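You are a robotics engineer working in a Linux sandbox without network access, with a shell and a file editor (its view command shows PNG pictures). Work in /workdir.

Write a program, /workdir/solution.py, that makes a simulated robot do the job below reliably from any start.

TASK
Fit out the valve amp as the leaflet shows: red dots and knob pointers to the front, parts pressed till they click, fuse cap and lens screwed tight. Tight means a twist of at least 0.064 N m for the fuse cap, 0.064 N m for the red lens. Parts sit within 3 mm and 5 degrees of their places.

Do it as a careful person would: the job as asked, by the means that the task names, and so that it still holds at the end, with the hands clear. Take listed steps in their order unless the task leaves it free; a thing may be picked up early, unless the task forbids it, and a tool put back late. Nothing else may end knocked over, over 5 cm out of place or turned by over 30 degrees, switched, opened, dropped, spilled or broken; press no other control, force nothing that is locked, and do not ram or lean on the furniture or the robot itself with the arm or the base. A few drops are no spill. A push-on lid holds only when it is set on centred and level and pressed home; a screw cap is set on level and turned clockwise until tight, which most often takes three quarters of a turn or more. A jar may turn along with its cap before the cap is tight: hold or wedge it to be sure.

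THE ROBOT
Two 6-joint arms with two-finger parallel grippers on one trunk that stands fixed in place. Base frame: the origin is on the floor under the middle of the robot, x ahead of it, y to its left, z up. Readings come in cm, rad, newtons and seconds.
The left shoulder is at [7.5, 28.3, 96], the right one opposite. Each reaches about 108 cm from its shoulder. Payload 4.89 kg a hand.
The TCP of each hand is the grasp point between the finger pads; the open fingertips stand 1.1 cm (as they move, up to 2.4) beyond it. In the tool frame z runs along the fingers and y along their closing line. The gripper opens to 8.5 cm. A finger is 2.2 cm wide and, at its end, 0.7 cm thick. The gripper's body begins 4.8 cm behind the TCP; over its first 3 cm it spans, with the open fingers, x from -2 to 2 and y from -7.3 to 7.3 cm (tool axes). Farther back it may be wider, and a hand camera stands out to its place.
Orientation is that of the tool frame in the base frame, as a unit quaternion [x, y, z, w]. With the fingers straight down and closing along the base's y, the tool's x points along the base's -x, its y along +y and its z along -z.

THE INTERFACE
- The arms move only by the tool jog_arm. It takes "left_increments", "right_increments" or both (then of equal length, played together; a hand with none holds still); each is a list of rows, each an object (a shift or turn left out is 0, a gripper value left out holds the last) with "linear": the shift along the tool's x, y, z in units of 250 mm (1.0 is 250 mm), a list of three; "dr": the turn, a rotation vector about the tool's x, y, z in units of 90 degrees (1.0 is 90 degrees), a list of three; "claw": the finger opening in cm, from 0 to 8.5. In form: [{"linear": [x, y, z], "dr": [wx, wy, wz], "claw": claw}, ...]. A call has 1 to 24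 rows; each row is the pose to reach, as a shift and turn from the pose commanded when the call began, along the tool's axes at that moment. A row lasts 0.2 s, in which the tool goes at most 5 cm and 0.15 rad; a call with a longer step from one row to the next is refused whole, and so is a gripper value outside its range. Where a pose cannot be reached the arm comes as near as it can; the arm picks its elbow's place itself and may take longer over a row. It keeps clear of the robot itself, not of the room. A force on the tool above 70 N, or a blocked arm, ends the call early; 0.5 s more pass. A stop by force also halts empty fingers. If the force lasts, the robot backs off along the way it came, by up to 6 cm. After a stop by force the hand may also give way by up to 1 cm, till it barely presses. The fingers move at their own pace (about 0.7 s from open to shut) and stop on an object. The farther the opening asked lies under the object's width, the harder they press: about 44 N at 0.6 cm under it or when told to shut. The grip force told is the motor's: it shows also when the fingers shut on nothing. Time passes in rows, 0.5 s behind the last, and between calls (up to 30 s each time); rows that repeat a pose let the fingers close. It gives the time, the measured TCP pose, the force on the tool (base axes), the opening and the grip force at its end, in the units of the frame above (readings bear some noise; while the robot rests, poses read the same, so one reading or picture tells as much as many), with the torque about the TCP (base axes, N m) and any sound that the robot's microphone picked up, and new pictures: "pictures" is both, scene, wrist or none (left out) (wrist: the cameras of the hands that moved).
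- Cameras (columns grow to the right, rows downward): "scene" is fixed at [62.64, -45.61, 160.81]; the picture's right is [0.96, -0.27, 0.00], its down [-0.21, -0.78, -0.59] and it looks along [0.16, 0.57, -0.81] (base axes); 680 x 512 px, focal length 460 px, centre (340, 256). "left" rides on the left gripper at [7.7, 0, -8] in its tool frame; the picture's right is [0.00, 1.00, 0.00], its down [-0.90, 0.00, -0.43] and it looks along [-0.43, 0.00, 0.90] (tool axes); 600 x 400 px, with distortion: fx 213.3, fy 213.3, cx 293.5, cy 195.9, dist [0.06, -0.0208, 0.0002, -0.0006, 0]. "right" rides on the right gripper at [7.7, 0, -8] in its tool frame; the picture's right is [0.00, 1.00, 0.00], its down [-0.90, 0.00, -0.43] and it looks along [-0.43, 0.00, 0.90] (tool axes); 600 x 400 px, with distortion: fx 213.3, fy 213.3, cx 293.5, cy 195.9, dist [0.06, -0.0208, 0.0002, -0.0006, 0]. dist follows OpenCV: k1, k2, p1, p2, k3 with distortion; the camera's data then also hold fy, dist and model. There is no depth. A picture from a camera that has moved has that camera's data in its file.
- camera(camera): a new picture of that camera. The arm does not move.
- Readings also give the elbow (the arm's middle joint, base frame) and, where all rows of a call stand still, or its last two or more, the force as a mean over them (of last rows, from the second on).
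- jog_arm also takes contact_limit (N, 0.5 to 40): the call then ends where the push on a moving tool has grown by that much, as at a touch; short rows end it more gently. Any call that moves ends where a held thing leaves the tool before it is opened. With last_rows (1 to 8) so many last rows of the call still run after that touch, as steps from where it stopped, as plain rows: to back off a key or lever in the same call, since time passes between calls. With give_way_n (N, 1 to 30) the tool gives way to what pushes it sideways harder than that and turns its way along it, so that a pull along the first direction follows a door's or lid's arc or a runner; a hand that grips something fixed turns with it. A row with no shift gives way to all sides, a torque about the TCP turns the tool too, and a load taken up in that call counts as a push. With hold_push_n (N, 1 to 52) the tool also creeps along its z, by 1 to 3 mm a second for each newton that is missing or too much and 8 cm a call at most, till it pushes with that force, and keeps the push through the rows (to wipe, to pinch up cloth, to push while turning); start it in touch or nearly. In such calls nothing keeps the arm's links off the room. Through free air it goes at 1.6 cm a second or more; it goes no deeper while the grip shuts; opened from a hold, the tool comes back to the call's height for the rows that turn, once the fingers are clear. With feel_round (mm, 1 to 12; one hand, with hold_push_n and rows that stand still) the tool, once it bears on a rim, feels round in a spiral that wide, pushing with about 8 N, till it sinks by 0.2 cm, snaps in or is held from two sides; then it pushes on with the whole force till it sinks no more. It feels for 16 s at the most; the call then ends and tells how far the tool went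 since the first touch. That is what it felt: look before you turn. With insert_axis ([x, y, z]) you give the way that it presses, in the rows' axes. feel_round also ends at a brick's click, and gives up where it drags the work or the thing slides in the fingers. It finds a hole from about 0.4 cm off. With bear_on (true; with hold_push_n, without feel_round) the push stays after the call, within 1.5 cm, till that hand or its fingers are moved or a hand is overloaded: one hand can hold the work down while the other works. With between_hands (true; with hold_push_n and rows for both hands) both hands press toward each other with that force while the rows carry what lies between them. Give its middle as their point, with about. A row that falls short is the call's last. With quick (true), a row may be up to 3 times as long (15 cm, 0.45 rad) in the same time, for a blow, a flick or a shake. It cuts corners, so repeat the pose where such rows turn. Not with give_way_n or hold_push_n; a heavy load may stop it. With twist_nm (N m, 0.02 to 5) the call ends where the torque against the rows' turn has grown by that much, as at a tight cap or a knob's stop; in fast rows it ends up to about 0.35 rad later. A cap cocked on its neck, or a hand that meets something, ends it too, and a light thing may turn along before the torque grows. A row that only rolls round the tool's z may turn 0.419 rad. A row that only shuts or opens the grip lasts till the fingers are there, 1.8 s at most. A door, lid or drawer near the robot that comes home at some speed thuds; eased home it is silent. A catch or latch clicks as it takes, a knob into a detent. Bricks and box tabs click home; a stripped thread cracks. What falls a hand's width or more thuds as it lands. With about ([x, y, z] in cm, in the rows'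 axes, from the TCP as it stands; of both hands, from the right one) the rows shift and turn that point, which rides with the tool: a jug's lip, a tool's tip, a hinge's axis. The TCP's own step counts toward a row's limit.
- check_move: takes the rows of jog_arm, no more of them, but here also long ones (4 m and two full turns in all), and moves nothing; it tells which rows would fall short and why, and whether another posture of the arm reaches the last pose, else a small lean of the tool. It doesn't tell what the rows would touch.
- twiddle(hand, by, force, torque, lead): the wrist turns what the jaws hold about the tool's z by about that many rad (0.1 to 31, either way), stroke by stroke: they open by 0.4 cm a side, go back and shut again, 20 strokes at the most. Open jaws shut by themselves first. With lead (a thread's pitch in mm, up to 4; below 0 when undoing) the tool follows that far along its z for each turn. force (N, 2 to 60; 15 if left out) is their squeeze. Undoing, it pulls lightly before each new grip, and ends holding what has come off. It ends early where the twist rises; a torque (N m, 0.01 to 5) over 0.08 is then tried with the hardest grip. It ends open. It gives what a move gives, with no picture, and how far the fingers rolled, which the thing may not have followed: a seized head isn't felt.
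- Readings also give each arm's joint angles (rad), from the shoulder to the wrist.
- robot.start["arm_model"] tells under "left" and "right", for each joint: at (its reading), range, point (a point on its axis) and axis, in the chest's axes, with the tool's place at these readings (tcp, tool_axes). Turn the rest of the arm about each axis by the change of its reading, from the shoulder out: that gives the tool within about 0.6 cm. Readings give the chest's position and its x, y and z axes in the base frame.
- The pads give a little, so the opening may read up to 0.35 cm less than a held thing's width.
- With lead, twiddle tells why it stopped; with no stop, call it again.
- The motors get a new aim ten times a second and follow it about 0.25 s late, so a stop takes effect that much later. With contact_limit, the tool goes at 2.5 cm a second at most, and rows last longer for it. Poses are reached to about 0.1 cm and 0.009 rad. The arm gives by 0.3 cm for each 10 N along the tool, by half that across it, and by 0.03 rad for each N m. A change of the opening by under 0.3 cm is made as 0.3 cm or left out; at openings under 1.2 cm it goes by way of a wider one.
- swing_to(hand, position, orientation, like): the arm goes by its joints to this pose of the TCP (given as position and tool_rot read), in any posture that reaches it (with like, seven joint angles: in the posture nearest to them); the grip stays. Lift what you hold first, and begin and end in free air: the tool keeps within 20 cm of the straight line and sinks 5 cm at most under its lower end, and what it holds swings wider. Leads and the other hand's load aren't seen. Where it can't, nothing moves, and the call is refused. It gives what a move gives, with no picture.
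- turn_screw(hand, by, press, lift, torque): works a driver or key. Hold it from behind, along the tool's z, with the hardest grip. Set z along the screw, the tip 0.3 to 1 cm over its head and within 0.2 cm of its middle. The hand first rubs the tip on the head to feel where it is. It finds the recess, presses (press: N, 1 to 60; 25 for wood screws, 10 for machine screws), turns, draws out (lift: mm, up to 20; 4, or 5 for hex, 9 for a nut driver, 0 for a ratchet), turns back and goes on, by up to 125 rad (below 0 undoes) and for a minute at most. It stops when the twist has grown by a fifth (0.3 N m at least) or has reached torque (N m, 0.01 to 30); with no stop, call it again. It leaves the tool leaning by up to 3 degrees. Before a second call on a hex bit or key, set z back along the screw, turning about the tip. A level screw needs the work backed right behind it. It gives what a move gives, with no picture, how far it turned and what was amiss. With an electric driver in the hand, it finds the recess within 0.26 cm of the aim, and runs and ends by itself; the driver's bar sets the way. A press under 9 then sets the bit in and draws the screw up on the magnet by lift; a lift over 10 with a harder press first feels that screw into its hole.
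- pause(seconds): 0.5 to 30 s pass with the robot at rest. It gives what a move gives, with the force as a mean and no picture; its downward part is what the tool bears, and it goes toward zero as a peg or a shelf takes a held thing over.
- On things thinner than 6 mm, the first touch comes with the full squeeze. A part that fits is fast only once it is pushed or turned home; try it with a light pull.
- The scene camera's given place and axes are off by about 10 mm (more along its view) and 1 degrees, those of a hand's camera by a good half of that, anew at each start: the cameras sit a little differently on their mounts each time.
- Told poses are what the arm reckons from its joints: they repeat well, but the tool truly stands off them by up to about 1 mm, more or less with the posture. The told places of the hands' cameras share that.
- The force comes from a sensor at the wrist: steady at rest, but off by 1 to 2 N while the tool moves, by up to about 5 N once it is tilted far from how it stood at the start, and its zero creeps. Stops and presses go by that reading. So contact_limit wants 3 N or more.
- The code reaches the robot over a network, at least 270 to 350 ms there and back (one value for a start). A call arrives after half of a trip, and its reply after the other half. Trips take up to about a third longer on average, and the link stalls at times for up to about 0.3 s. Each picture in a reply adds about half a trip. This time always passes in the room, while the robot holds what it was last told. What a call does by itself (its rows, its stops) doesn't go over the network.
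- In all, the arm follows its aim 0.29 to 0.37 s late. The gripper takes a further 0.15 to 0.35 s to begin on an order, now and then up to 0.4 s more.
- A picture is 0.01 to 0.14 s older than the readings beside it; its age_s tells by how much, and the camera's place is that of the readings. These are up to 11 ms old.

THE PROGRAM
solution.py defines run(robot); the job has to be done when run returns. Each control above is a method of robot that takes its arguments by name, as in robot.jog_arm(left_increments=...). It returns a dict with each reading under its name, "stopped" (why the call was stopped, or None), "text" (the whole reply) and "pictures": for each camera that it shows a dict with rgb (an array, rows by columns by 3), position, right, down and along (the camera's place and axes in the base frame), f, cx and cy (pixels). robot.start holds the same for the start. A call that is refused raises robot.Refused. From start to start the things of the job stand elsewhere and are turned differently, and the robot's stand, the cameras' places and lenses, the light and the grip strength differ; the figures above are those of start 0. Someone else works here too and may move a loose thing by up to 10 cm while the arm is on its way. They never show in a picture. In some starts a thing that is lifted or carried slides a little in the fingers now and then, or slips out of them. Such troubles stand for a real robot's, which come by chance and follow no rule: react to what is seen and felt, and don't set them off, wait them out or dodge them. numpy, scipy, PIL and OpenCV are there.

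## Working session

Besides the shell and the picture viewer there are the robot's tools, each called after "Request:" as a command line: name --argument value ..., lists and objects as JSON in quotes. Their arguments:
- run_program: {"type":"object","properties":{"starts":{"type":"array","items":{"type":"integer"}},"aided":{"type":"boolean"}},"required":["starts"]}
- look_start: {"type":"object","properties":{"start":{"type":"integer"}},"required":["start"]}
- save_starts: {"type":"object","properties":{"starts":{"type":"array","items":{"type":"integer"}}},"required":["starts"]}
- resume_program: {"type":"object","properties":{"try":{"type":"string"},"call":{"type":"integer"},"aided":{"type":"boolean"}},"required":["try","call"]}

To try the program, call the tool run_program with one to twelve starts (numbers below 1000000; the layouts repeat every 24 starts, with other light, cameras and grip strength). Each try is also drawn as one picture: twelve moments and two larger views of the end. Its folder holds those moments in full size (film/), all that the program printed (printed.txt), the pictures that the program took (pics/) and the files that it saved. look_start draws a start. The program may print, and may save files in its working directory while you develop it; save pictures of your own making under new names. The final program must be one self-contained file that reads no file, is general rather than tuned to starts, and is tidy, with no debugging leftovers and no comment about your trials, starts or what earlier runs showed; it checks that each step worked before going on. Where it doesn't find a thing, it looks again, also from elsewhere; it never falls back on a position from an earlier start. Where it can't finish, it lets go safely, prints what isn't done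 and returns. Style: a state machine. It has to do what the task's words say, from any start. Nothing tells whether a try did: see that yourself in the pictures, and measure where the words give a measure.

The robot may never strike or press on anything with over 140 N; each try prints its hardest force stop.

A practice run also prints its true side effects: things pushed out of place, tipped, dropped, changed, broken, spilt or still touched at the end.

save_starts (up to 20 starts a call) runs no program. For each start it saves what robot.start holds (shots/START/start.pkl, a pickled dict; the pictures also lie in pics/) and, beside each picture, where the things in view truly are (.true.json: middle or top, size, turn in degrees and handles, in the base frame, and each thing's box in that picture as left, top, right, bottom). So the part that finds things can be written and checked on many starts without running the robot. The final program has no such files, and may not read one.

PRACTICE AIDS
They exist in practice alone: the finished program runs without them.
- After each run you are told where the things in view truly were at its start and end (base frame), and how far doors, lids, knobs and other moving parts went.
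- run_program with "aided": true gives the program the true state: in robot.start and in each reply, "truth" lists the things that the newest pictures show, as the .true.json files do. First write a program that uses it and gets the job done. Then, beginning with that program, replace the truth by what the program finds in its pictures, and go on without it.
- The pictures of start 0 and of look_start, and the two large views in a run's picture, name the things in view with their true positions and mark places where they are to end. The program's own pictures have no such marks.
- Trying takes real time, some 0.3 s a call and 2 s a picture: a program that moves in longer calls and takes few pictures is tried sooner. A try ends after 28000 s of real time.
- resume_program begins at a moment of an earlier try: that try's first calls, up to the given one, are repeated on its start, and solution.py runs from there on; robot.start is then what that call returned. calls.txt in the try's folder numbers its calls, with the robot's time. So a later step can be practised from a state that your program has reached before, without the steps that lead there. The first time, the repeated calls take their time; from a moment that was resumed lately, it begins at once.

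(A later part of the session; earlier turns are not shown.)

Request:
run_program --starts '[171,161,166,160,155,168,149,158]' --aided true

```text
start 171: the program ran to its end; ended at 1036 s after 530 calls; force stops 0; side effects: none; picture: runs/033_start171/film.png
truly, at the start (base frame, cm): mains fuse middle [68.0, -17.5, 76.1], turned -90.0 degrees; black power valve middle [83.5, 38.5, 79.2], turned -65.0 degrees; black power valve middle [83.5, 32.0, 79.2], turned -120.0 degrees; brown rectifier valve middle [83.5, 25.5, 79.2], turned -75.0 degrees; can capacitor middle [71.8, 47.5, 75.6], turned -178.0 degrees; can capacitor middle [84.3, 47.8, 75.6], turned 91.0 degrees; small valve middle [68.5, 38.0, 77.5], turned -70.0 degrees; valve shield middle [84.9, -26.8, 75.9], turned 177.0 degrees; small valve middle [68.5, 32.0, 77.5], turned -115.0 degrees; valve shield middle [95.2, -34.9, 75.4], turned 141.0 degrees; small valve middle [68.5, 26.0, 77.5], turned -60.0 degrees; valve shield middle [67.4, -26.6, 75.9], turned 143.0 degrees; cream knob middle [79.3, -16.5, 75.3], turned -60.0 degrees; cream knob middle [79.3, -21.9, 75.3], turned -130.0 degrees; cream knob middle [79.3, -27.3, 75.3], turned -105.0 degrees; cream knob middle [73.8, -16.5, 75.3], turned -40.0 degrees
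truly, at the end (base frame, cm): black power valve middle [83.5, 38.5, 79.2], turned -65.0 degrees; black power valve middle [83.5, 32.0, 79.2], turned -120.0 degrees; brown rectifier valve middle [83.5, 25.5, 79.2], turned -75.0 degrees; can capacitor middle [71.8, 47.5, 75.6], turned -178.0 degrees; can capacitor middle [84.3, 47.8, 75.6], turned 91.0 degrees; small valve middle [68.5, 38.0, 77.5], turned -70.0 degrees; valve shield middle [84.9, -27.1, 75.9], turned -83.0 degrees; small valve middle [68.5, 32.0, 77.5], turned -115.0 degrees; valve shield middle [95.2, -34.9, 75.4], turned 141.0 degrees; small valve middle [68.5, 26.0, 77.5], turned -60.0 degrees; valve shield middle [67.1, -26.7, 75.9], turned -159.0 degrees; cream knob middle [79.3, -16.5, 75.3], turned -60.0 degrees; cream knob middle [79.3, -21.9, 75.3], turned -130.0 degrees; cream knob middle [79.3, -27.3, 75.3], turned -105.0 degrees; cream knob middle [73.8, -16.5, 75.3], turned -40.0 degrees; fuse cap middle [68.9, -9.5, 82.2], turned 152.0 degrees
MODE 2
478 screw: forced slip
480 the fuse cap is no longer where it was
1030 can't find a fuse cap
1030 not done:
END notes 4 fitted 1 t 1035.5 cpu84 MB 441

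start 161: the program ran to its end; ended at 1735 s after 971 calls; force stops 0; side effects: none; picture: runs/033_start161/film.png
truly, at the start (base frame, cm): mains fuse middle [78.0, -7.5, 76.1], turned -90.0 degrees; black power valve middle [93.5, 48.5, 79.2], turned -65.0 degrees; black power valve middle [93.5, 42.0, 79.2], turned -120.0 degrees; brown rectifier valve middle [93.5, 35.5, 79.2], turned -75.0 degrees; can capacitor middle [82.4, 46.3, 76.1], turned 1.0 degrees; can capacitor middle [79.2, 59.1, 75.6], turned 28.0 degrees; small valve middle [78.5, 48.0, 77.5], turned -70.0 degrees; valve shield middle [100.7, -12.5, 75.4], turned -91.0 degrees; small valve middle [78.5, 42.0, 77.5], turned -115.0 degrees; valve shield middle [102.5, -20.4, 75.4], turned 89.0 degrees; small valve middle [78.5, 36.0, 77.5], turned -60.0 degrees; valve shield middle [95.3, -17.3, 77.4], turned -90.0 degrees; cream knob middle [89.3, -6.5, 75.3], turned -60.0 degrees; cream knob middle [89.3, -11.9, 75.3], turned -130.0 degrees; cream knob middle [89.3, -17.3, 75.3], turned -105.0 degrees; cream knob middle [83.8, -6.5, 75.3], turned -40.0 degrees
truly, at the end (base frame, cm): black power valve middle [93.5, 48.5, 79.2], turned -65.0 degrees; black power valve middle [93.5, 42.0, 79.2], turned -120.0 degrees; brown rectifier valve middle [93.5, 35.5, 79.2], turned -75.0 degrees; can capacitor middle [82.4, 46.3, 76.1], turned 1.0 degrees; can capacitor middle [79.2, 59.1, 75.6], turned 28.0 degrees; small valve middle [78.5, 48.0, 77.5], turned -70.0 degrees; valve shield middle [100.7, -12.5, 75.4], turned -91.0 degrees; small valve middle [78.5, 42.0, 77.5], turned -115.0 degrees; valve shield middle [102.5, -20.4, 75.4], turned 89.0 degrees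; small valve middle [78.5, 36.0, 77.5], turned -60.0 degrees; valve shield middle [95.3, -17.3, 77.4], turned -90.0 degrees; cream knob middle [89.3, -6.5, 75.3], turned -60.0 degrees; cream knob middle [89.3, -11.9, 75.3], turned -130.0 degrees; cream knob middle [89.3, -17.3, 75.3], turned -105.0 degrees; cream knob middle [83.8, -6.5, 75.3], turned -40.0 degrees; fuse cap middle [78.9, 0.5, 82.4], turned -80.0 degrees
MODE 0
257 screw: forced slip
258 the fuse cap is no longer where it was
462 inspect: no way to move the fuse cap
496 inspect: no way to move the fuse cap
523 inspect: no way to move the fuse cap
523 the fuse cap is no longer where it was
END notes 19 fitted 1 t 1735.0 cpu146 MB 462

start 166: the program ran to its end; ended at 964 s after 456 calls; force stops 0; side effects: none; picture: runs/033_start166/film.png
truly, at the start (base frame, cm): black power valve middle [83.5, 43.5, 79.2], turned -65.0 degrees; black power valve middle [83.5, 37.0, 79.2], turned -120.0 degrees; brown rectifier valve middle [83.5, 30.5, 79.2], turned -75.0 degrees; can capacitor middle [69.7, 39.6, 77.0], turned 85.0 degrees; can capacitor middle [70.5, 52.7, 75.6], turned 176.0 degrees; small valve middle [68.5, 43.0, 77.5], turned -70.0 degrees; valve shield middle [68.0, -17.8, 75.9], turned -20.0 degrees; small valve middle [68.5, 37.0, 77.5], turned -115.0 degrees; valve shield middle [92.7, -17.3, 75.4], turned 172.0 degrees; small valve middle [68.5, 31.0, 77.5], turned -60.0 degrees; valve shield middle [84.6, -17.5, 75.9], turned -134.0 degrees; cream knob middle [81.0, -12.5, 75.3], turned -67.0 degrees; cream knob middle [79.3, -16.9, 75.3], turned -130.0 degrees; cream knob middle [79.3, -22.3, 75.3], turned -105.0 degrees; cream knob middle [73.8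, -11.5, 75.3], turned -40.0 degrees; fuse cap middle [74.3, -16.0, 75.4], turned -12.0 degrees
truly, at the end (base frame, cm): black power valve middle [83.5, 43.5, 79.2], turned -65.0 degrees; black power valve middle [83.5, 37.0, 79.2], turned -120.0 degrees; brown rectifier valve middle [83.5, 30.5, 79.2], turned -75.0 degrees; can capacitor middle [69.7, 39.6, 77.0], turned 85.0 degrees; can capacitor middle [70.5, 52.7, 75.6], turned 176.0 degrees; small valve middle [68.5, 43.0, 77.5], turned -70.0 degrees; valve shield middle [68.0, -17.8, 75.9], turned -20.0 degrees; small valve middle [68.5, 37.0, 77.5], turned -115.0 degrees; valve shield middle [92.7, -17.3, 75.4], turned 172.0 degrees; small valve middle [68.5, 31.0, 77.5], turned -60.0 degrees; valve shield middle [84.6, -17.5, 75.9], turned -134.0 degrees; cream knob middle [81.0, -12.5, 75.3], turned -67.0 degrees; cream knob middle [77.6, -10.7, 75.3], turned -136.0 degrees; cream knob middle [79.3, -22.3, 75.3], turned -105.0 degrees; cream knob middle [73.8, -11.5, 75.3], turned -40.0 degrees; fuse cap middle [68.9, -4.5, 82.2], turned -147.0 degrees
MODE 0
284 the knob is no longer where it was
455 screw: forced slip
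456 the fuse cap is no longer where it was
760 screw: forced slip
762 the lens is no longer where it was
END notes 5 fitted 3 t 964.1 cpu69 MB 432

start 160: the program ran to its end; ended at 2053 s after 1017 calls; force stops 0; side effects: none; picture: runs/033_start160/film.png
truly, at the start (base frame, cm): mains fuse middle [35.7, -60.5, 76.1], turned -135.0 degrees; black power valve middle [86.3, -31.8, 79.2], turned -110.0 degrees; black power valve middle [81.7, -36.4, 79.2], turned -165.0 degrees; brown rectifier valve middle [77.1, -41.0, 79.2], turned -120.0 degrees; can capacitor middle [90.4, -22.1, 75.6], turned -45.0 degrees; can capacitor middle [89.0, -14.3, 75.6], turned -135.0 degrees; small valve middle [75.3, -21.6, 77.5], turned -115.0 degrees; valve shield middle [46.0, -75.0, 75.9], turned 52.0 degrees; small valve middle [71.1, -25.8, 77.5], turned -160.0 degrees; valve shield middle [48.8, -83.0, 75.4], turned 21.0 degrees; small valve middle [66.8, -30.1, 77.5], turned -105.0 degrees; valve shield middle [40.9, -89.7, 75.4], turned -115.0 degrees; cream knob middle [44.4, -67.7, 75.3], turned -105.0 degrees; cream knob middle [40.6, -71.6, 75.3], turned -175.0 degrees; cream knob middle [36.8, -75.4, 75.3], turned -150.0 degrees; cream knob middle [40.5, -63.9, 75.3], turned -85.0 degrees
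truly, at the end (base frame, cm): black power valve middle [86.3, -31.8, 79.2], turned -110.0 degrees; black power valve middle [81.7, -36.4, 79.2], turned -165.0 degrees; brown rectifier valve middle [77.1, -41.0, 79.2], turned -120.0 degrees; can capacitor middle [90.4, -22.1, 75.6], turned -45.0 degrees; can capacitor middle [89.0, -14.3, 75.6], turned -135.0 degrees; small valve middle [75.3, -21.6, 77.5], turned -115.0 degrees; valve shield middle [46.0, -75.0, 75.9], turned 52.0 degrees; small valve middle [71.0, -25.8, 77.5], turned -160.0 degrees; valve shield middle [48.8, -83.0, 75.4], turned 21.0 degrees; small valve middle [66.8, -30.1, 77.5], turned -105.0 degrees; valve shield middle [40.9, -89.7, 75.4], turned -115.0 degrees; cream knob middle [44.4, -67.7, 75.3], turned -105.0 degrees; cream knob middle [40.6, -71.6, 75.3], turned -175.0 degrees; cream knob middle [36.8, -75.4, 75.3], turned -150.0 degrees; cream knob middle [40.5, -63.8, 75.3], turned -85.0 degrees; fuse cap middle [42.0, -55.4, 82.3], turned -145.0 degrees
MODE 1
397 screw: forced slip
403 the fuse cap is no longer where it was
506 the fuse cap is no longer where it was
592 pick: missed the fuse cap
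632 pick: missed the fuse cap
676 pick: missed the fuse cap
END notes 22 fitted 1 t 2053.3 cpu193 MB 487

start 155: the program ran to its end; ended at 883 s after 488 calls; force stops 0; side effects: none; picture: runs/033_start155/film.png
truly, at the start (base frame, cm): mains fuse middle [68.0, -2.5, 76.1], turned -90.0 degrees; black power valve middle [83.5, 53.5, 79.2], turned -65.0 degrees; black power valve middle [83.5, 47.0, 79.2], turned -120.0 degrees; brown rectifier valve middle [83.5, 40.5, 79.2], turned -75.0 degrees; can capacitor middle [77.9, 66.8, 75.6], turned 124.0 degrees; can capacitor middle [73.6, 60.8, 75.7], turned -162.0 degrees; small valve middle [68.5, 53.0, 77.5], turned -70.0 degrees; valve shield middle [86.5, -10.3, 75.9], turned -19.0 degrees; small valve middle [68.5, 47.0, 77.5], turned -115.0 degrees; valve shield middle [91.0, -2.8, 75.4], turned -90.0 degrees; small valve middle [68.5, 41.0, 77.5], turned -60.0 degrees; valve shield middle [92.7, -16.8, 75.4], turned 24.0 degrees; cream knob middle [79.3, -1.5, 75.3], turned -60.0 degrees; cream knob middle [79.3, -6.9, 75.3], turned -130.0 degrees; cream knob middle [79.3, -12.3, 75.3], turned -105.0 degrees; cream knob middle [73.8, -1.5, 75.3], turned -40.0 degrees
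truly, at the end (base frame, cm): black power valve middle [83.5, 53.5, 79.2], turned -65.0 degrees; black power valve middle [83.5, 47.0, 79.2], turned -120.0 degrees; brown rectifier valve middle [83.5, 40.5, 79.2], turned -75.0 degrees; can capacitor middle [77.9, 66.8, 75.6], turned 124.0 degrees; can capacitor middle [73.6, 60.8, 75.7], turned -161.0 degrees; small valve middle [68.5, 53.0, 77.5], turned -70.0 degrees; valve shield middle [86.5, -10.3, 75.9], turned -19.0 degrees; small valve middle [68.5, 47.0, 77.5], turned -115.0 degrees; valve shield middle [91.0, -2.8, 75.4], turned -90.0 degrees; small valve middle [68.5, 41.0, 77.5], turned -60.0 degrees; valve shield middle [92.7, -16.8, 75.4], turned 24.0 degrees; cream knob middle [79.3, -1.5, 75.3], turned -60.0 degrees; cream knob middle [79.3, -6.9, 75.3], turned -130.0 degrees; cream knob middle [79.3, -12.3, 75.3], turned -105.0 degrees; cream knob middle [73.8, -1.5, 75.3], turned -40.0 degrees; fuse cap middle [68.9, 5.5, 82.4], turned -33.0 degrees
MODE 0
313 screw: forced slip
315 the fuse cap is no longer where it was
557 the fuse cap is no longer where it was
876 can't find a fuse cap
876 not done:
END notes 5 fitted 1 t 883.1 cpu75 MB 438

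start 168: the program ran to its end; ended at 1140 s after 558 calls; force stops 0; side effects: none; picture: runs/033_start168/film.png
truly, at the start (base frame, cm): mains fuse middle [73.0, -12.5, 76.1], turned -90.0 degrees; black power valve middle [88.5, 43.5, 79.2], turned -65.0 degrees; black power valve middle [88.5, 37.0, 79.2], turned -120.0 degrees; brown rectifier valve middle [88.5, 30.5, 79.2], turned -75.0 degrees; can capacitor middle [80.3, 53.3, 75.6], turned 177.0 degrees; can capacitor middle [74.7, 53.2, 75.6], turned 179.0 degrees; small valve middle [73.5, 43.0, 77.5], turned -70.0 degrees; valve shield middle [70.9, -16.1, 77.4], turned 87.0 degrees; small valve middle [73.5, 37.0, 77.5], turned -115.0 degrees; valve shield middle [98.8, -16.1, 75.4], turned 30.0 degrees; small valve middle [73.5, 31.0, 77.5], turned -60.0 degrees; valve shield middle [87.9, -10.7, 75.9], turned 165.0 degrees; cream knob middle [84.3, -11.5, 75.3], turned -60.0 degrees; cream knob middle [84.3, -16.9, 75.3], turned -130.0 degrees; cream knob middle [84.3, -22.3, 75.3], turned -105.0 degrees; cream knob middle [78.8, -11.5, 75.3], turned -40.0 degrees
truly, at the end (base frame, cm): black power valve middle [88.5, 43.5, 79.2], turned -65.0 degrees; black power valve middle [88.5, 37.0, 79.2], turned -120.0 degrees; brown rectifier valve middle [88.5, 30.5, 79.2], turned -75.0 degrees; can capacitor middle [80.3, 53.3, 75.6], turned 177.0 degrees; can capacitor middle [74.7, 53.2, 75.6], turned 179.0 degrees; small valve middle [73.5, 43.0, 77.5], turned -70.0 degrees; valve shield middle [70.7, -16.3, 77.4], turned 85.0 degrees; small valve middle [73.5, 37.0, 77.5], turned -115.0 degrees; valve shield middle [98.8, -16.1, 75.4], turned 30.0 degrees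; small valve middle [73.5, 31.0, 77.5], turned -60.0 degrees; valve shield middle [87.8, -10.7, 75.9], turned 165.0 degrees; cream knob middle [84.3, -11.5, 75.3], turned -60.0 degrees; cream knob middle [84.3, -16.9, 75.3], turned -130.0 degrees; cream knob middle [84.3, -22.3, 75.3], turned -105.0 degrees; cream knob middle [78.8, -11.5, 75.3], turned -40.0 degrees; fuse cap middle [73.9, -4.5, 82.2], turned 65.0 degrees
MODE 0
176 inspect: no way to move the fuse
222 pick: missed the fuse
260 pick: missed the fuse
260 the fuse is no longer where it was
334 inspect: no way to move the fuse
364 inspect: no way to move the fuse
END notes 13 fitted 3 t 1139.9 cpu85 MB 415

start 149: the program ran to its end; ended at 986 s after 466 calls; force stops 0; side effects: none; picture: runs/033_start149/film.png
truly, at the start (base frame, cm): mains fuse middle [68.0, -2.5, 76.1], turned -90.0 degrees; black power valve middle [83.5, 53.5, 79.2], turned -65.0 degrees; black power valve middle [83.5, 47.0, 79.2], turned -120.0 degrees; brown rectifier valve middle [83.5, 40.5, 79.2], turned -75.0 degrees; can capacitor middle [70.3, 62.1, 75.6], turned -8.0 degrees; can capacitor middle [81.8, 63.7, 75.6], turned 167.0 degrees; small valve middle [68.5, 53.0, 77.5], turned -70.0 degrees; valve shield middle [85.3, -1.5, 77.4], turned -90.0 degrees; small valve middle [68.5, 47.0, 77.5], turned -115.0 degrees; valve shield middle [67.3, -11.4, 75.9], turned -156.0 degrees; small valve middle [68.5, 41.0, 77.5], turned -60.0 degrees; valve shield middle [68.9, -6.0, 75.9], turned 4.0 degrees; cream knob middle [79.3, -1.5, 75.3], turned -60.0 degrees; cream knob middle [79.3, -6.9, 75.3], turned -130.0 degrees; cream knob middle [79.3, -12.3, 75.3], turned -105.0 degrees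; cream knob middle [73.8, -1.5, 75.3], turned -40.0 degrees
truly, at the end (base frame, cm): black power valve middle [83.5, 53.5, 79.2], turned -65.0 degrees; black power valve middle [83.5, 47.0, 79.2], turned -120.0 degrees; brown rectifier valve middle [83.5, 40.5, 79.2], turned -75.0 degrees; can capacitor middle [70.3, 62.1, 75.6], turned -8.0 degrees; can capacitor middle [81.8, 63.7, 75.6], turned 167.0 degrees; small valve middle [68.5, 53.0, 77.5], turned -70.0 degrees; valve shield middle [85.3, -1.5, 77.4], turned -90.0 degrees; small valve middle [68.5, 47.0, 77.5], turned -115.0 degrees; valve shield middle [67.3, -11.4, 75.9], turned -22.0 degrees; small valve middle [68.5, 41.0, 77.5], turned -60.0 degrees; valve shield middle [68.9, -6.3, 75.9], turned -89.0 degrees; cream knob middle [79.3, -1.5, 75.3], turned -60.0 degrees; cream knob middle [79.3, -6.9, 75.3], turned -130.0 degrees; cream knob middle [79.3, -12.3, 75.3], turned -105.0 degrees; cream knob middle [73.8, -1.5, 75.3], turned -40.0 degrees; fuse cap middle [68.9, 5.5, 82.2], turned -70.0 degrees
MODE 2
186 inspect: no way to move the fuse
213 inspect: no way to move the fuse
234 inspect: no way to move the fuse
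234 the fuse is no longer where it was
841 screw: forced slip
843 the lens is no longer where it was
END notes 6 fitted 3 t 985.6 cpu63 MB 412

start 158: the program ran to its end; ended at 867 s after 397 calls; force stops 0; side effects: none; picture: runs/033_start158/film.png
truly, at the start (base frame, cm): mains fuse middle [73.0, -12.5, 76.1], turned -90.0 degrees; black power valve middle [88.5, 43.5, 79.2], turned -65.0 degrees; black power valve middle [88.5, 37.0, 79.2], turned -120.0 degrees; brown rectifier valve middle [88.5, 30.5, 79.2], turned -75.0 degrees; can capacitor middle [77.2, 43.8, 76.1], turned 2.0 degrees; can capacitor middle [84.9, 52.8, 75.6], turned 175.0 degrees; small valve middle [73.5, 43.0, 77.5], turned -70.0 degrees; valve shield middle [90.8, -13.1, 75.9], turned -31.0 degrees; small valve middle [73.5, 37.0, 77.5], turned -115.0 degrees; valve shield middle [73.3, -21.8, 75.9], turned -31.0 degrees; small valve middle [73.5, 31.0, 77.5], turned -60.0 degrees; valve shield middle [96.1, -17.4, 75.4], turned -12.0 degrees; cream knob middle [84.3, -11.5, 75.3], turned -60.0 degrees; cream knob middle [84.3, -16.9, 75.3], turned -130.0 degrees; cream knob middle [84.3, -22.3, 75.3], turned -105.0 degrees; cream knob middle [78.8, -11.5, 75.3], turned -40.0 degrees
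truly, at the end (base frame, cm): black power valve middle [88.5, 43.5, 79.2], turned -65.0 degrees; black power valve middle [88.5, 37.0, 79.2], turned -120.0 degrees; brown rectifier valve middle [88.5, 30.5, 79.2], turned -75.0 degrees; can capacitor middle [77.2, 43.8, 76.1], turned 2.0 degrees; can capacitor middle [84.9, 52.8, 75.6], turned 175.0 degrees; small valve middle [73.5, 43.0, 77.5], turned -70.0 degrees; valve shield middle [90.7, -13.1, 75.9], turned -31.0 degrees; small valve middle [73.5, 37.0, 77.5], turned -115.0 degrees; valve shield middle [73.3, -21.8, 75.9], turned -31.0 degrees; small valve middle [73.5, 31.0, 77.5], turned -60.0 degrees; valve shield middle [96.1, -17.4, 75.4], turned -12.0 degrees; cream knob middle [84.3, -11.5, 75.3], turned -60.0 degrees; cream knob middle [84.3, -16.9, 75.3], turned -130.0 degrees; cream knob middle [84.3, -22.3, 75.3], turned -105.0 degrees; cream knob middle [78.8, -11.5, 75.3], turned -40.0 degrees; fuse cap middle [73.9, -4.5, 82.2], turned 167.0 degrees
MODE 1
329 screw: forced slip
336 the fuse cap is no longer where it was
698 screw: forced slip
704 the lens is no longer where it was
END notes 4 fitted 3 t 866.5 cpu52 MB 393
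```

```bash
cd /workdir && for s in 171 161 160 155; do echo == $s; awk '/forced slip/{f=1} f' runs/033_start$s/log.txt | grep -v "  amp " | sed 's/the force on the tool change//; s/  */ /g' | cut -c1-150 | head -24; done; sed -n 60,110p src/d_bench.py
```

```text
== 171
 478 ## screw: forced slip
 478 on thread False
 480 ## the fuse cap is no longer where it was
 499 stock cag46 rec50 pow50 pow45 cap41 cap40 kno47 kno47 kno47 kno43 len43 shi46 shi44 shi42 sma42 sma37 sma36
 515 stock cag46 rec50 pow50 pow45 cap41 cap40 kno47 kno47 kno47 kno43 len43 shi46 shi44 shi42 sma42 sma37 sma36
 604 exam r 0 fuse cap [-19.6 -31.4 6.4 1. 0.1 -1.3] m0.21 
 632 exam l 0 fuse cap [-21.1 51.9 326.6 1. 0.2 1.8] m0.22 
 652 exam r 0 fuse cap [-18.9 -35. 183. 1. 0. 13.2] m0.20 ERR[-11.36 -21.99 -7.24] tilt0
 671 exam l 0 fuse cap [-21.2 50.3 0. 0. 0. 0. ] m0.18 ERR[-13.62 63.29 -7.01] tilt0
 671 stock cag46 rec50 pow50 pow45 cap41 cap40 kno47 kno47 kno47 kno43 len43 shi46 shi44 shi42 sma42 sma37 sma36
 755 exam r 0 fuse cap [-20.8 -42. 3.4 1. 0.1 0. ] m0.25 
 776 exam l 0 fuse cap [ 11. 13.3 181.5 1. 0.1 -1.9] m0.30 ERR[18.52 26.34 -6.24] tilt0
 797 exam l 0 fuse cap [ 10.8 11.5 180.7 1. -0. -1.5] m0.30 
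 797 stock cag46 rec50 pow50 pow45 cap41 cap40 kno47 kno47 kno47 kno43 len43 shi46 shi44 shi42 sma42 sma37 sma36
 883 exam l 0 fuse cap [-20.9 49. 142.2 1. -0.2 0.8] m0.24 
 898 exam l 0 fuse cap [-22.4 45.3 0. 0. 0. 0. ] m0.19 
 914 exam l 0 fuse cap [-10.9 5.6 180. 1. -0. -4.1] m0.19 
 931 exam l 0 fuse cap [-23.5 43. 81.4 1. -0. -15.4] m0.26 
 948 exam l 0 fuse cap [-10.8 6.8 179.3 1. 0. -4.5] m0.18 
 966 exam l 0 fuse cap [-10.8 11.7 179.9 1. 0. -4.1] m0.16 
 966 stock cag46 rec50 pow50 pow45 cap41 cap40 kno47 kno47 kno47 kno43 len43 shi46 shi44 shi42 sma42 sma37 sma36
1030 ## can't find a fuse cap
1030 stock cag46 rec50 pow50 pow45 cap41 cap40 kno47 kno47 kno47 kno43 len43 shi46 shi44 shi42 sma42 sma37 sma36
1030 ## not done: fuse cap, lens
== 161
 257 ## screw: forced slip
 257 on thread False
 258 ## the fuse cap is no longer where it was
 282 stock cag49 rec51 pow49 pow49 cap41 cap36 kno47 kno47 kno47 kno43 len40 shi50 shi44 shi46 sma43 sma36 sma35
 298 stock cag49 rec51 pow49 pow49 cap41 cap36 kno47 kno47 kno47 kno43 len40 shi50 shi44 shi46 sma43 sma36 sma35
 386 exam l 0 fuse cap [-19.9 -0.5 -6.8 1. -0. 0.8] m0.30 
 410 exam r 0 fuse cap [ 10.5 -38.6 210.8 1. -0. -4.7] m0.21 
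 439 exam r 5 fuse cap [ -3.1 -38.3 141.8 0. 0. -3.1] m0.24 
 439 stock cag49 rec51 pow49 pow49 cap41 cap36 kno47 kno47 kno47 kno43 len40 shi50 shi44 shi46 sma43 sma36 sma35 fus24
 462 exam r 4 fuse cap [ -3.5 -37.6 58.7 2. 0. 0. ] m0.33 
 462 ## inspect: no way to move the fuse cap
 496 exam r 5 fuse cap [ -3.1 -37.7 58.7 2. 0. 0. ] m0.30 
 496 ## inspect: no way to move the fuse cap
 523 exam r 5 fuse cap [ -3.6 -37.7 58.7 2. 0. 0. ] m0.25 
 523 ## inspect: no way to move the fuse cap
 523 ## the fuse cap is no longer where it was
 588 stock cag49 rec51 pow49 pow49 cap41 cap36 kno47 kno47 kno47 kno43 len40 shi50 shi44 shi46 sma43 sma36 sma35
 651 stock cag49 rec51 pow49 pow49 cap41 cap36 kno47 kno47 kno47 kno43 len40 shi50 shi44 shi46 sma43 sma36 sma35
 733 exam l 0 fuse cap [-10.6 13.5 4. 1. 0. -4.9] m0.19 
 733 stock cag49 rec51 pow49 pow49 cap41 cap36 kno47 kno47 kno47 kno43 len40 shi50 shi44 shi46 sma43 sma36 sma35
 816 exam l 0 fuse cap [-10.9 -6.5 0.3 1. 0.1 2.9] m0.24 
 816 stock cag49 rec51 pow49 pow49 cap41 cap36 kno47 kno47 kno47 kno43 len40 shi50 shi44 shi46 sma43 sma36 sma35
 878 stock cag49 rec51 pow49 pow49 cap41 cap36 kno47 kno47 kno47 kno43 len40 shi50 shi44 shi46 sma43 sma36 sma35
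 959 exam r 3 fuse cap [ -1.5 -38.1 89.9 1. -0. -11.7] m0.34 
== 160
 397 ## screw: forced slip
 399 call 5 F [-0.7 0.2 0.4] M0.000 gap 1.87 over0.16 
 399 on thread True
 403 ## the fuse cap is no longer where it was
 442 exam r 0 fuse cap [-10.8 -1.6 1.1 1. 0. 1.7] m0.28 ERR[ 5.77 10.27 -6.63] tilt0
 457 exam r 0 fuse cap [-10.8 0.3 2.5 1. 0.1 -0.6] m0.31 ERR[ 7.15 11.66 -6.58] tilt0
 473 exam r 0 fuse cap [-10.8 -4.5 5.5 1. 0.1 -1.3] m0.27 ERR[ 3.73 8.22 -6.6 ] tilt0
 489 exam r 3 fuse cap [ 3.2 -10.3 0.7 1. 0. 0. ] m0.23 ERR[ 9.53 -5.83 4.74] tilt0
 489 stock cag48 rec45 pow46 pow42 cap41 cap27 kno54 kno50 kno48 kno44 len42 shi49 shi45 shi44 sma43 sma35 sma32 fus23
 506 exam r 0 fuse cap [ 3.2 -10.3 0.7 1. 0. 0. ] m0.23 ERR[ 9.53 -5.83 4.74] tilt0
 506 ## the fuse cap is no longer where it was
 550 exam r 4 fuse cap [-11.5 -14.2 359.3 1. 0. 0. ] m0.27 ERR[-3.63 1.86 -6.11] tilt0
 550 stock cag48 rec45 pow46 pow42 cap41 cap27 kno54 kno50 kno48 kno44 len42 shi49 shi45 shi44 sma43 sma35 sma32 fus27
 566 exam r 3 fuse cap [-11.6 -14.3 360.5 1. 0. 0. ] m0.27 ERR[-3.71 1.88 -6.12] tilt0
 566 plan 22.2 right tilt90 lean15 tip1.1 w 1.88 -> [ -1. 22. 180. 1. 0. 0.]
 592 ## pick: missed the fuse cap
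 606 exam r 3 fuse cap [-11.7 -14.2 360.1 1. 0. 0. ] m0.29 ERR[-3.76 2.01 -5.91] tilt0
 606 plan 24.3 right tilt75 lean15 tip0.2 w 1.88 -> [ -1. 30. 180. 1. 0. 0.]
 632 ## pick: missed the fuse cap
 646 exam r 3 fuse cap [-11.7 -14.4 366.2 1. 0. 0. ] m0.27 ERR[-3.91 1.85 -5.89] tilt0
 646 plan 24.6 right tilt75 lean15 tip0.2 w 1.88 -> [ -1. 22. 180. 1. 0. 0.]
 676 ## pick: missed the fuse cap
 676 ## the fuse cap is no longer where it was
 761 exam r 0 fuse cap [-11.6 6.5 -7.6 1. -0.1 2.3] m0.30 ERR[10.98 16.59 -5.69] tilt0
== 155
 313 ## screw: forced slip
 313 on thread False
 315 ## the fuse cap is no longer where it was
 342 stock cag52 rec52 pow50 pow49 cap40 cap40 kno54 kno50 kno48 kno44 len45 shi53 shi49 shi35 sma45 sma41 sma41
 359 stock cag52 rec52 pow50 pow49 cap40 cap40 kno54 kno50 kno48 kno44 len45 shi53 shi49 shi35 sma45 sma41 sma41
 423 stock cag52 rec52 pow50 pow49 cap40 cap40 kno54 kno50 kno48 kno44 len45 shi53 shi49 shi35 sma45 sma41 sma41
 505 exam l 0 fuse cap [-10.9 -9. 3.9 1. -0.1 3.5] m0.25 ERR[-3.25 3.97 -6.79] tilt0
 519 exam l 0 fuse cap [-10.8 1.6 182.7 1. 0. -3.9] m0.22 ERR[-3.19 14.55 -6.7 ] tilt0
 534 exam l 3 fuse cap [-11.3 15.9 0.6 1. 0. 0. ] m0.25 ERR[-3.72 28.85 -6. ] tilt0
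 534 stock cag52 rec52 pow50 pow49 cap40 cap40 kno54 kno50 kno48 kno44 len45 shi53 shi49 shi35 sma45 sma41 sma41 fus25
 557 exam l 0 fuse cap [-11.3 15.9 0.6 1. 0. 0. ] m0.25 ERR[-3.72 28.85 -6. ] tilt0
 557 ## the fuse cap is no longer where it was
 576 stock cag52 rec52 pow50 pow49 cap40 cap40 kno54 kno50 kno48 kno44 len45 shi53 shi49 shi35 sma45 sma41 sma41
 593 stock cag52 rec52 pow50 pow49 cap40 cap40 kno54 kno50 kno48 kno44 len45 shi53 shi49 shi35 sma45 sma41 sma41
 656 stock cag52 rec52 pow50 pow49 cap40 cap40 kno54 kno50 kno48 kno44 len45 shi53 shi49 shi35 sma45 sma41 sma41
 739 exam l 0 fuse cap [-10.8 -12.7 1.5 1. -0. 4.9] m0.30 ERR[-3.24 0.34 -6.75] tilt0
 756 exam l 0 fuse cap [-10.8 -6.4 0.3 1. -0. 5.1] m0.23 ERR[-3.23 6.64 -6.73] tilt0
 756 stock cag52 rec52 pow50 pow49 cap40 cap40 kno54 kno50 kno48 kno44 len45 shi53 shi49 shi35 sma45 sma41 sma41
 818 stock cag52 rec52 pow50 pow49 cap40 cap40 kno54 kno50 kno48 kno44 len45 shi53 shi49 shi35 sma45 sma41 sma41
 876 ## can't find a fuse cap
 876 stock cag52 rec52 pow50 pow49 cap40 cap40 kno54 kno50 kno48 kno44 len45 shi53 shi49 shi35 sma45 sma41 sma41
 876 ## not done: fuse cap, lens
def level_at(points, radius=0, rolling=False):
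    cells = np.clip((points[..., :2] - CORNER) / CELL, 0, np.array(CELLS) - 1)
    return sample(rest_map(radius, rolling), cells[..., ::-1])


def resting(kind, spots):
    """Poses, in the amp's frame, for spots: rows of x, y, heading, stance, extra height and extra pitch."""
    x, y, yaw, stance, rise, pitch = np.asarray(spots, float).T
    centre, arm = vectors(x, y, 0), 0.3 * kind.height
    points = np.array([centre + offset * outward(yaw) for offset in (-arm, 0, arm)])
    rolled, below = level_at(points, kind.radius, True), level_at(centre)
    tail, middle, head = np.where(rolled > below + 2.5, below, rolled)
    slope = np.clip(np.degrees(np.arctan2(head - tail, 2 * arm)), -15, 15) * (middle < (head + tail) / 2 + 0.3)
    foot = level_at(centre + kind.radius * outward(yaw + 90)) if kind is CAGE else level_at(centre, 0.4)
    holes, sunk = np.array([*kind.holes, *kind.seats]), stance == IN_HOLE
    foot[sunk] = holes[length(centre[sunk, None, :2] - holes[:, :2]).argmin(1), 2]
    z = np.where(stance == LYING, np.maximum(middle, (head + tail) / 2) + kind.radius, foot + kind.height / 2)
    tip = np.select([stance == LYING, stance == INVERTED], [90 - slope, 180]) + pitch
    return shift(x, y, z + rise) @ turn("z", yaw) @ turn("y", tip) @ shift(z=-kind.height / 2)


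def flipped(spot):
    """The same spot with the part's ends swapped."""
    x, y, yaw, stance, rise, pitch = spot
    if stance == LYING:
        return np.array([x, y, yaw + 180, stance, rise, -pitch])
    return np.array([x, y, yaw, {UPRIGHT: INVERTED, INVERTED: UPRIGHT, IN_HOLE: IN_HOLE}[stance], rise, pitch])


def oddness(kind, spots):
    """Loose parts are seldom on the amp or close behind it, or far from the holes that they come in."""
    astray = np.min([length(spots[..., :2] - hole[:2]) for hole in kind.holes] or [0], 0)
    return 0.1 * ((np.abs(spots[..., 0] - 0.7) < 11.7) & (np.abs(spots[..., 1]) < 16.5)) + 0.004 * astray


def least_merit(kind, spot):
    """The cage's bars are easily mimicked, and so is a cream knob on the amp's cream plate."""
    return FAINT * (1.75 if kind is CAGE else 2 if kind is KNOB and oddness(kind, spot) else 1)


def hole_spots(holes):
    return np.reshape([(x, y, 180, IN_HOLE, 0, 0) for x, y, _ in holes], (-1, 6))


def seat_spots(kind, seat):
    """A part that has dropped into its seat stands or leans there."""
    yaw, pitch = np.c_[grid(range(0, 360, 45), (12, 36)), (180, 0)]
    x, y, _ = (seat + 0.3 * kind.height * np.sin(np.radians(pitch))[:, None] * outward(yaw)).T
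    return vectors(x, y, yaw, IN_HOLE, 0.3, pitch)
```

```bash
cd /workdir && sed -n 1,38p src/d_bench.py; sed -n 111,162p src/d_bench.py; sed -n 190,348p src/d_bench.py
```

```text
# ---------------------------------------------------------------- what is known of the bench

UPRIGHT, LYING, INVERTED, IN_HOLE = range(4)
CELL, CORNER, CELLS = 0.25, np.array([-26.0, -56.0]), (232, 464)
FAINT, PLAIN = 0.17, 0.34


@dataclass(eq=False)
class Part:
    """A part with its pose. `spot` tells how it rests (see `resting`), `merit` how well it was seen
    there, `lead` how much better than with its ends swapped, `marked` whether the pose's x axis is known
    to point at its dot or pointer, and `misses` how often a hand has failed to take it from there."""
    kind: Kind
    pose: np.ndarray
    spot: np.ndarray = None
    merit: float = 0.0
    lead: float = 1.0
    marked: bool = False
    misses: int = 0

    @property
    def stance(self):
        return self.spot[3]

    @property
    def middle(self):
        return place(self.pose, [self.kind.height / 2 * UP])[0]

    @property
    def solid(self):
        return self.kind.solid.moved(self.pose)

    @property
    def balls(self):
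        return place_balls(self.pose, self.kind.balls)

class Bench:
    """The amp, the leaflet and the parts, as far as they are known. Fitted parts are in the amp's frame.

    `unseen` is the room in which there may be parts that have not been found yet, and `backdrop`
    shows the bench without its parts."""

    def __init__(self):
        self.amp, self.leaflet, self.unseen = None, None, CLUTTER_ZONE
        self.loose, self.fitted, self.backdrop = [], [], []

    def solids(self, but=None):
        solids = [solid.moved(self.amp) for solid in AMP_SOLIDS + TRAY_SOLIDS + [part.solid for part in self.fitted]]
        return solids + [part.solid for part in self.loose if part is not but] + [self.leaflet] * bool(self.leaflet)

    def guards(self):
        """Room that the arms keep out of because of what may be in it."""
        guards = [WALL] + [LEAFLET_ZONE] * (not self.leaflet) + [self.unseen] * bool(self.unseen)
        return [solid.moved(self.amp) for solid in guards]

    def obstacles(self, but=None):
        return self.solids(but) + self.guards()

    def evidence(self, views, but=None):
        solids = self.solids(but)
        return [Evidence(view, solids) for view in views]

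    def keep_backdrop(self, views):
        """Keep these views with the parts blanked out, to tell a lost part from the bench's own patterns."""
        blanks = [replace(part.solid, half=part.solid.half + 0.8) for part in self.loose]
        self.backdrop = [Evidence(view, self.solids() + blanks) for view in views]

    def mimicry(self, kind, poses, blur=0, stride=1):
        """How much the bench itself looks like a part at these poses."""
        return 0.8 * np.maximum(judge(kind, poses, self.backdrop, blur, stride) - 0.04, 0)

    def missing(self, kind):
        return len(kind.seats) - sum(part.kind is kind for part in self.loose + self.fitted)

    def has_room(self, part):
        """Whether the part is clear of the fitted ones, but for one that it covers in its seat."""
        part = replace(part, pose=inverse(self.amp) @ part.pose)
        others = [other for other in self.fitted if part.stance != IN_HOLE or other.kind is part.kind]
        return not any(map(part.overlaps, others))

    def parts_at(self, kind, spots, merits=None):
        merits = np.zeros(len(spots)) if merits is None else merits
        return [Part(kind, *values) for values in zip(self.amp @ resting(kind, spots), spots, merits)]

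    def seat(self, kind, place_on_amp):
        """The part as it is to sit, with its mark to the front."""
        return Part(kind, self.amp @ shift(*place_on_amp) @ turn("z", 90 if kind is CAGE else 180))

        return self.parts_at(kind, np.r_[spots, spots + [0, 0, 180, 0, 0, 0]] if stance == LYING else spots)

    def find_leaflet(self, views):
        def poses(rows):
            return self.amp @ shift(rows[:, 0], rows[:, 1], TABLE) @ turn("z", 90 + rows[:, 2]) @ turn("x", rows[:, 3])

        evidence = self.evidence(views)
        rows = vectors(*grid(np.arange(13, 32), np.arange(-12, 16), np.arange(-24, 25, 3)), 30)
        rows = rows[np.argsort(-judge(LEAFLET, poses(rows), evidence, 4))[:10]]
        rows, merits = climb(lambda rows: judge(LEAFLET, poses(rows), evidence, 2), rows, [0.5, 0.5, 1.5, 2])
        if merits.max() > PLAIN:
            self.leaflet = box((-21.3, 21.3), (-2, 0.3), (0, 30)).moved(poses(rows)[merits.argmax()])

    def likely_spots(self, kind, evidence, near, reach):
        """A grid of ways that the part may stand or lie, where the pictures show its colour and some edge."""
        step = float(np.clip(0.45 * kind.radius, 0.25, 1))
        x, y = grid(np.arange(-22, 32 if self.backdrop else 27, step), np.arange(-52, 59, step))
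        floor = place(self.amp, vectors(x, y, TABLE + 3))
        wanted = np.ones(len(x), bool)
        if self.leaflet:
            along, ahead, _ = place(inverse(self.leaflet.pose), floor).T
            wanted = (ahead > 2) | (np.abs(along) > 22)
        if near is not None:
            wanted &= length((floor - near)[:, :2]) < reach
        for part in self.fitted:
            wanted &= part.solid.distance(vectors(x, y, part.middle[2])) > 0
        x, y = x[wanted], y[wanted]
        paints = set(kind.look.table[1]) - set(EDGES)
        ways = [(UPRIGHT, [0]), (LYING, range(0, 360, 15 if kind.height > 3 else 30))]
        ways = [(UPRIGHT, range(0, 180, 10))] if kind is CAGE else ways + [(INVERTED, [0])] * kind.flat_topped
        spots = []
        for stance, headings in ways:
            middles = place(self.amp @ resting(kind, vectors(x, y, 0, stance, 0, 0)), [kind.height / 2 * UP])[:, 0]
            votes = np.zeros((3, len(x)))
            for one in evidence:
                pixels = one.view.project(middles)
                colour = np.max([one.view.read(paint, 1.5, pixels) for paint in paints], 0)
                votes += np.array([np.ones(len(x)), colour, sample(one.view.busy, pixels / 2)]) * (
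                    one.shows(middles, pixels) / length(middles - one.view.eye) ** 2)
            likely = np.flatnonzero((votes[1] > -0.25 * votes[0]) & (votes[2] > 0.3 * votes[0]))
            index, yaw = grid(likely, headings)
            spots.append(vectors(x[index.astype(int)], y[index.astype(int)], yaw, stance, 0, 0))
        return np.concatenate(spots)

    def refine(self, kind, spots, evidence):
        """Let the spots move to where the pictures fit best; gives parts, best first."""
        loose = (spots[:, 3] == LYING) | (spots[:, 5] != 0)
        swings = (loose | (kind is CAGE)) * 18 / max(kind.height, 2)
        free = vectors(0.25, 0.25, swings * np.where(spots[:, 3] == LYING, 1, 1 + 6 * loose), 0,
                       0.08 * loose + 0.03, 0.7 * swings * loose)[:, None]
        free *= np.clip(kind.radius, 0.6, 1.3) * np.where(spots[:, 3] == IN_HOLE, 0.4, 1)[:, None, None]

        def merit(rows, blur):
            doubt = 0.03 * (rows[:, 4] / 0.3) ** 2 + 0.02 * (rows[:, 5] / 8) ** 2
            return judge(kind, self.amp @ resting(kind, rows), evidence, blur) - np.minimum(doubt, 0.03 + 0.15 * doubt)

        spots = climb(lambda rows: merit(rows, 1.5), spots, 1.2 * free, 3, 24)[0]
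        spots, merits = climb(lambda rows: merit(rows, 0), spots, 0.4 * free, 4, 32)
        return sorted(self.parts_at(kind, spots, merits), key=lambda part: -part.merit)

    def in_holes(self, kind, views):
        """The parts of this kind that stand in their holes."""
        parts = self.refine(kind, hole_spots(kind.holes), self.evidence(views)) if kind.holes else []
        return [part for part in parts if part.merit > 0.8 * FAINT]

    def search(self, kind, views, near=None, reach=14, but=None):
        """Places where a part of this kind may be, the likeliest first: anywhere, or near a point."""
        evidence = self.evidence(views, but)
        spots = self.likely_spots(kind, evidence, near, reach)
        if not len(spots):
            return []

        def doubt(rows):
            poses = self.amp @ resting(kind, rows)
            merits = judge(kind, poses, evidence, blur, stride)
            return oddness(kind, rows) + self.mimicry(kind, poses, blur, stride) - merits

        blur = 1.5 if kind is FUSE else 2.5
        for stride, keep in ((5, 3000), (1, 600)):
            spots = spots[np.argsort(in_batches(doubt, spots, 20000))[:keep]]
        chosen = spots[:1]
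        for spot in spots:
            alike = chosen[(chosen[:, 3] == spot[3]) & (np.abs(wrap(chosen[:, 2] - spot[2])) < 50)]
            if len(chosen) < min(3 * reach, 36) and not (length(alike[:, :2] - spot[:2]) < kind.radius).any():
                chosen = np.r_[chosen, [spot]]
        if near is not None:
            below = [seat for seat in kind.seats if length((place(self.amp, [seat])[0] - near)[:2]) < 2]
            chosen = np.concatenate([chosen, *[seat_spots(kind, seat) for seat in below]])
        parts = [self.doubted(part, evidence) for part in self.refine(kind, chosen, evidence) if part.merit > FAINT]
        parts = [replace(part, merit=part.merit - self.mimicry(kind, part.pose[None])[0]) for part in parts]
        parts = [part for part in parts if part.merit > least_merit(kind, part.spot) and self.has_room(part)]
        return sorted(parts, key=lambda part: oddness(kind, part.spot) - part.merit)

    def polish(self, part, views, but=None):
        """The part as these views show it at about its spot, whichever way round that is."""
        kind, evidence = part.kind, self.evidence(views, but or part)
        along = np.r_[outward(part.spot[2])[:2], 0, 0, 0, 0] * (part.stance == LYING) * min(0.1 * kind.height, 0.7)
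        spots = np.array([part.spot + step * along for step in (-2, -1, 0, 0, 1, 2)])
        uneven = np.ptp(level_at(part.spot[:3] + kind.radius * outward(np.arange(0, 360, 30)))) > 0.3
        if part.stance in (UPRIGHT, INVERTED) and uneven and kind is not CAGE:
            spots = np.r_[spots, vectors(*part.spot[:2], np.arange(0, 360, 45), part.stance, 0, 8)]
        ways = [self.refine(kind, spots, evidence)[0]]
        if part.stance == IN_HOLE or kind in (CAGE, FUSE) or (part.stance == UPRIGHT and not kind.flat_topped):
            return ways[0]
        ways += self.refine(kind, np.array([flipped(spot) for spot in spots]), evidence)[:1]
        merits = [way.merit + (0.3 * bore_shows(kind, way.pose, evidence) if kind.bore else 0) for way in ways]
        return replace(self.doubted(ways[np.argmax(merits)], evidence), lead=np.ptp(merits))

    def best_fit(self, part, views):
        """The part as these close views show it, even if it rests otherwise than was thought, or a little aside."""
        fits = [self.polish(part, views)]
        aside = length((hole_spots(part.kind.holes) - fits[0].spot)[:, :2]).min(initial=1)
        centred = part.stance == IN_HOLE and aside < 0.35
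        if fits[0].merit < (1.4 * FAINT if centred else PLAIN):
            others = self.search(part.kind, views, part.middle, 5, part)
            others = [other for other in others if not any(other.overlaps(p) for p in self.loose if p is not part)]
            fits += [self.polish(other, views, part) for other in others[:1] if other.merit > fits[0].merit + 0.03]
        return self.grounded(max(fits, key=lambda fit: fit.merit))

    def grounded(self, part):
        """A tiny part that has fallen over lies flat on the ground, unless the pictures clearly say otherwise."""
        rise, pitch = np.abs(part.spot[4:])
        if part.kind in TINY and part.stance in (LYING, INVERTED) and rise < 0.2 and pitch < 8:
            spot = np.r_[part.spot[:4], 0, 0]
            return replace(part, spot=spot, pose=self.amp @ resting(part.kind, [spot])[0])
        return part

    def doubted(self, part, evidence):
        """A shield gets less merit if the views agree on a flat pattern where it should hide the ground."""
        if part.kind is not SHIELD:
            return part
        steps = np.arange(-1, 1, 1 / 40) * (part.kind.height / 2 + 3)
        ground = vectors(*np.meshgrid(part.spot[0] + steps, part.spot[1] + steps), 0)
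        ground = place(self.amp, ground + level_at(ground)[..., None] * UP)
        patterns = []
        for one in sorted(evidence, key=lambda one: length(one.view.eye - part.middle))[:5]:
            tones = sample(one.view.tones, one.view.project(ground))
            rays = unit(ground - one.view.eye).reshape(-1, 3).astype(np.float32)
            hidden = np.isfinite(part.solid.depth(one.view.eye, rays)).reshape(ground.shape[:2])
            patterns.append((cv2.GaussianBlur(tones, (0, 0), 1) - cv2.GaussianBlur(tones, (0, 0), 4),
                             cv2.dilate(hidden.astype(np.uint8), np.ones((5, 5))) > 0,
                             cv2.erode(one.shows(ground).astype(np.uint8), np.ones((7, 7))) > 0))
        alike = total = 1e-6
        for (first, hidden, seen), (second, also_hidden, also_seen) in combinations(patterns, 2):
            these = (hidden | also_hidden) & seen & also_seen
            alike += (first[these] * second[these]).sum()
            total += np.sqrt((first[these] ** 2).sum() * (second[these] ** 2).sum()) + 0.3
        return replace(part, merit=part.merit - 0.5 * max(alike / (total + 1) - 0.55, 0))

    def vanished(self, views):
        """The loose parts that these views should show well, but don't."""
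        gone = []
        for part in (part for part in self.loose if part.kind is not FUSE):
            close = [view for view in views if length(view.eye - part.middle) < 30]
            balls = part.balls[:, :3]
            evidence = [one for one in self.evidence(close, part) if one.shows(balls + 0.3 * UP).mean() > 0.6]
            if len(evidence) > 1 and judge(part.kind, part.pose[None], evidence, 1.5)[0] < 0.08:
                gone.append(part)
        return gone
```

```bash
cd /workdir && sed -n 60,120p dev/ds.py
```

```text
def spot_of(kind,P,t):
    c=place(P,[kind.height/2*UP])[0]; st=LYING if t>20 else IN_HOLE if any(length(c[:2]-h[:2])<.6 for h in np.reshape(kind.holes,(-1,3))) else UPRIGHT
    s=np.array([c[0],c[1],heading(axis_of(P,'z' if t>20 else 'x')),st,0,0]); Q=resting(kind,[s])[0]
    s[4]=c[2]-place(Q,[kind.height/2*UP])[0,2]; s[5]=angle(axis_of(P,'z'),UP)-angle(axis_of(Q,'z'),UP); return s
KN={k.name:k for k in ORDER}; TN={v:k for k,v in KINDS.items()}
def loadrun(d):
    D=pickle.load(open(f'/workdir/runs/{d}/shots.pkl','rb')); cams={h:Camera(np.r_[e,np.zeros(9-len(e))],D['greys'][h]) for h,e in D['errors'].items()}; V=[]
    for x in D['data']:
        p=dict(x['picture']); p['rgb']=cv2.imdecode(p['rgb'],1)
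        v=View(p,cams[x['name']],[s.moved(x['tools'][h]) for h in SIDE for s in gripper_solids(x['gaps'][h])],x['tools'].get(x['name'])); v.d=x; V.append(v)
    S=[v for v in V if v.d['name']!='scene'][:16]
    for h in SIDE:
        W=[v for v in S if v.d['name']==h]
        if W: cams[h].grey=tray_grey(W,D['amp'],statics(D['amp']))
    return D,V
def heldof(v):
    n,P=v.d['held']; return Part(KN[n],v.d['tools'][v.d['name']]@P)
def tnear(v,p):
    T=[t for t in v.d['truth'] or [] if t['name']==TN[p.kind]]
    return min(T,key=lambda t:length(p.middle-t['centre'])) if T else None
def benchof(D,v):
    b=Bench(); b.amp=v.d['amp']; b.leaflet=D['leaflet'] and Solid(*D['leaflet']); b.loose=[Part(KN[n],P,s) for n,P,s in v.d['loose']]; b.fitted=[Part(KN[n],P) for n,P in v.d['fitted']]; return b
np.set_printoptions(precision=2,suppress=True,linewidth=200)
```

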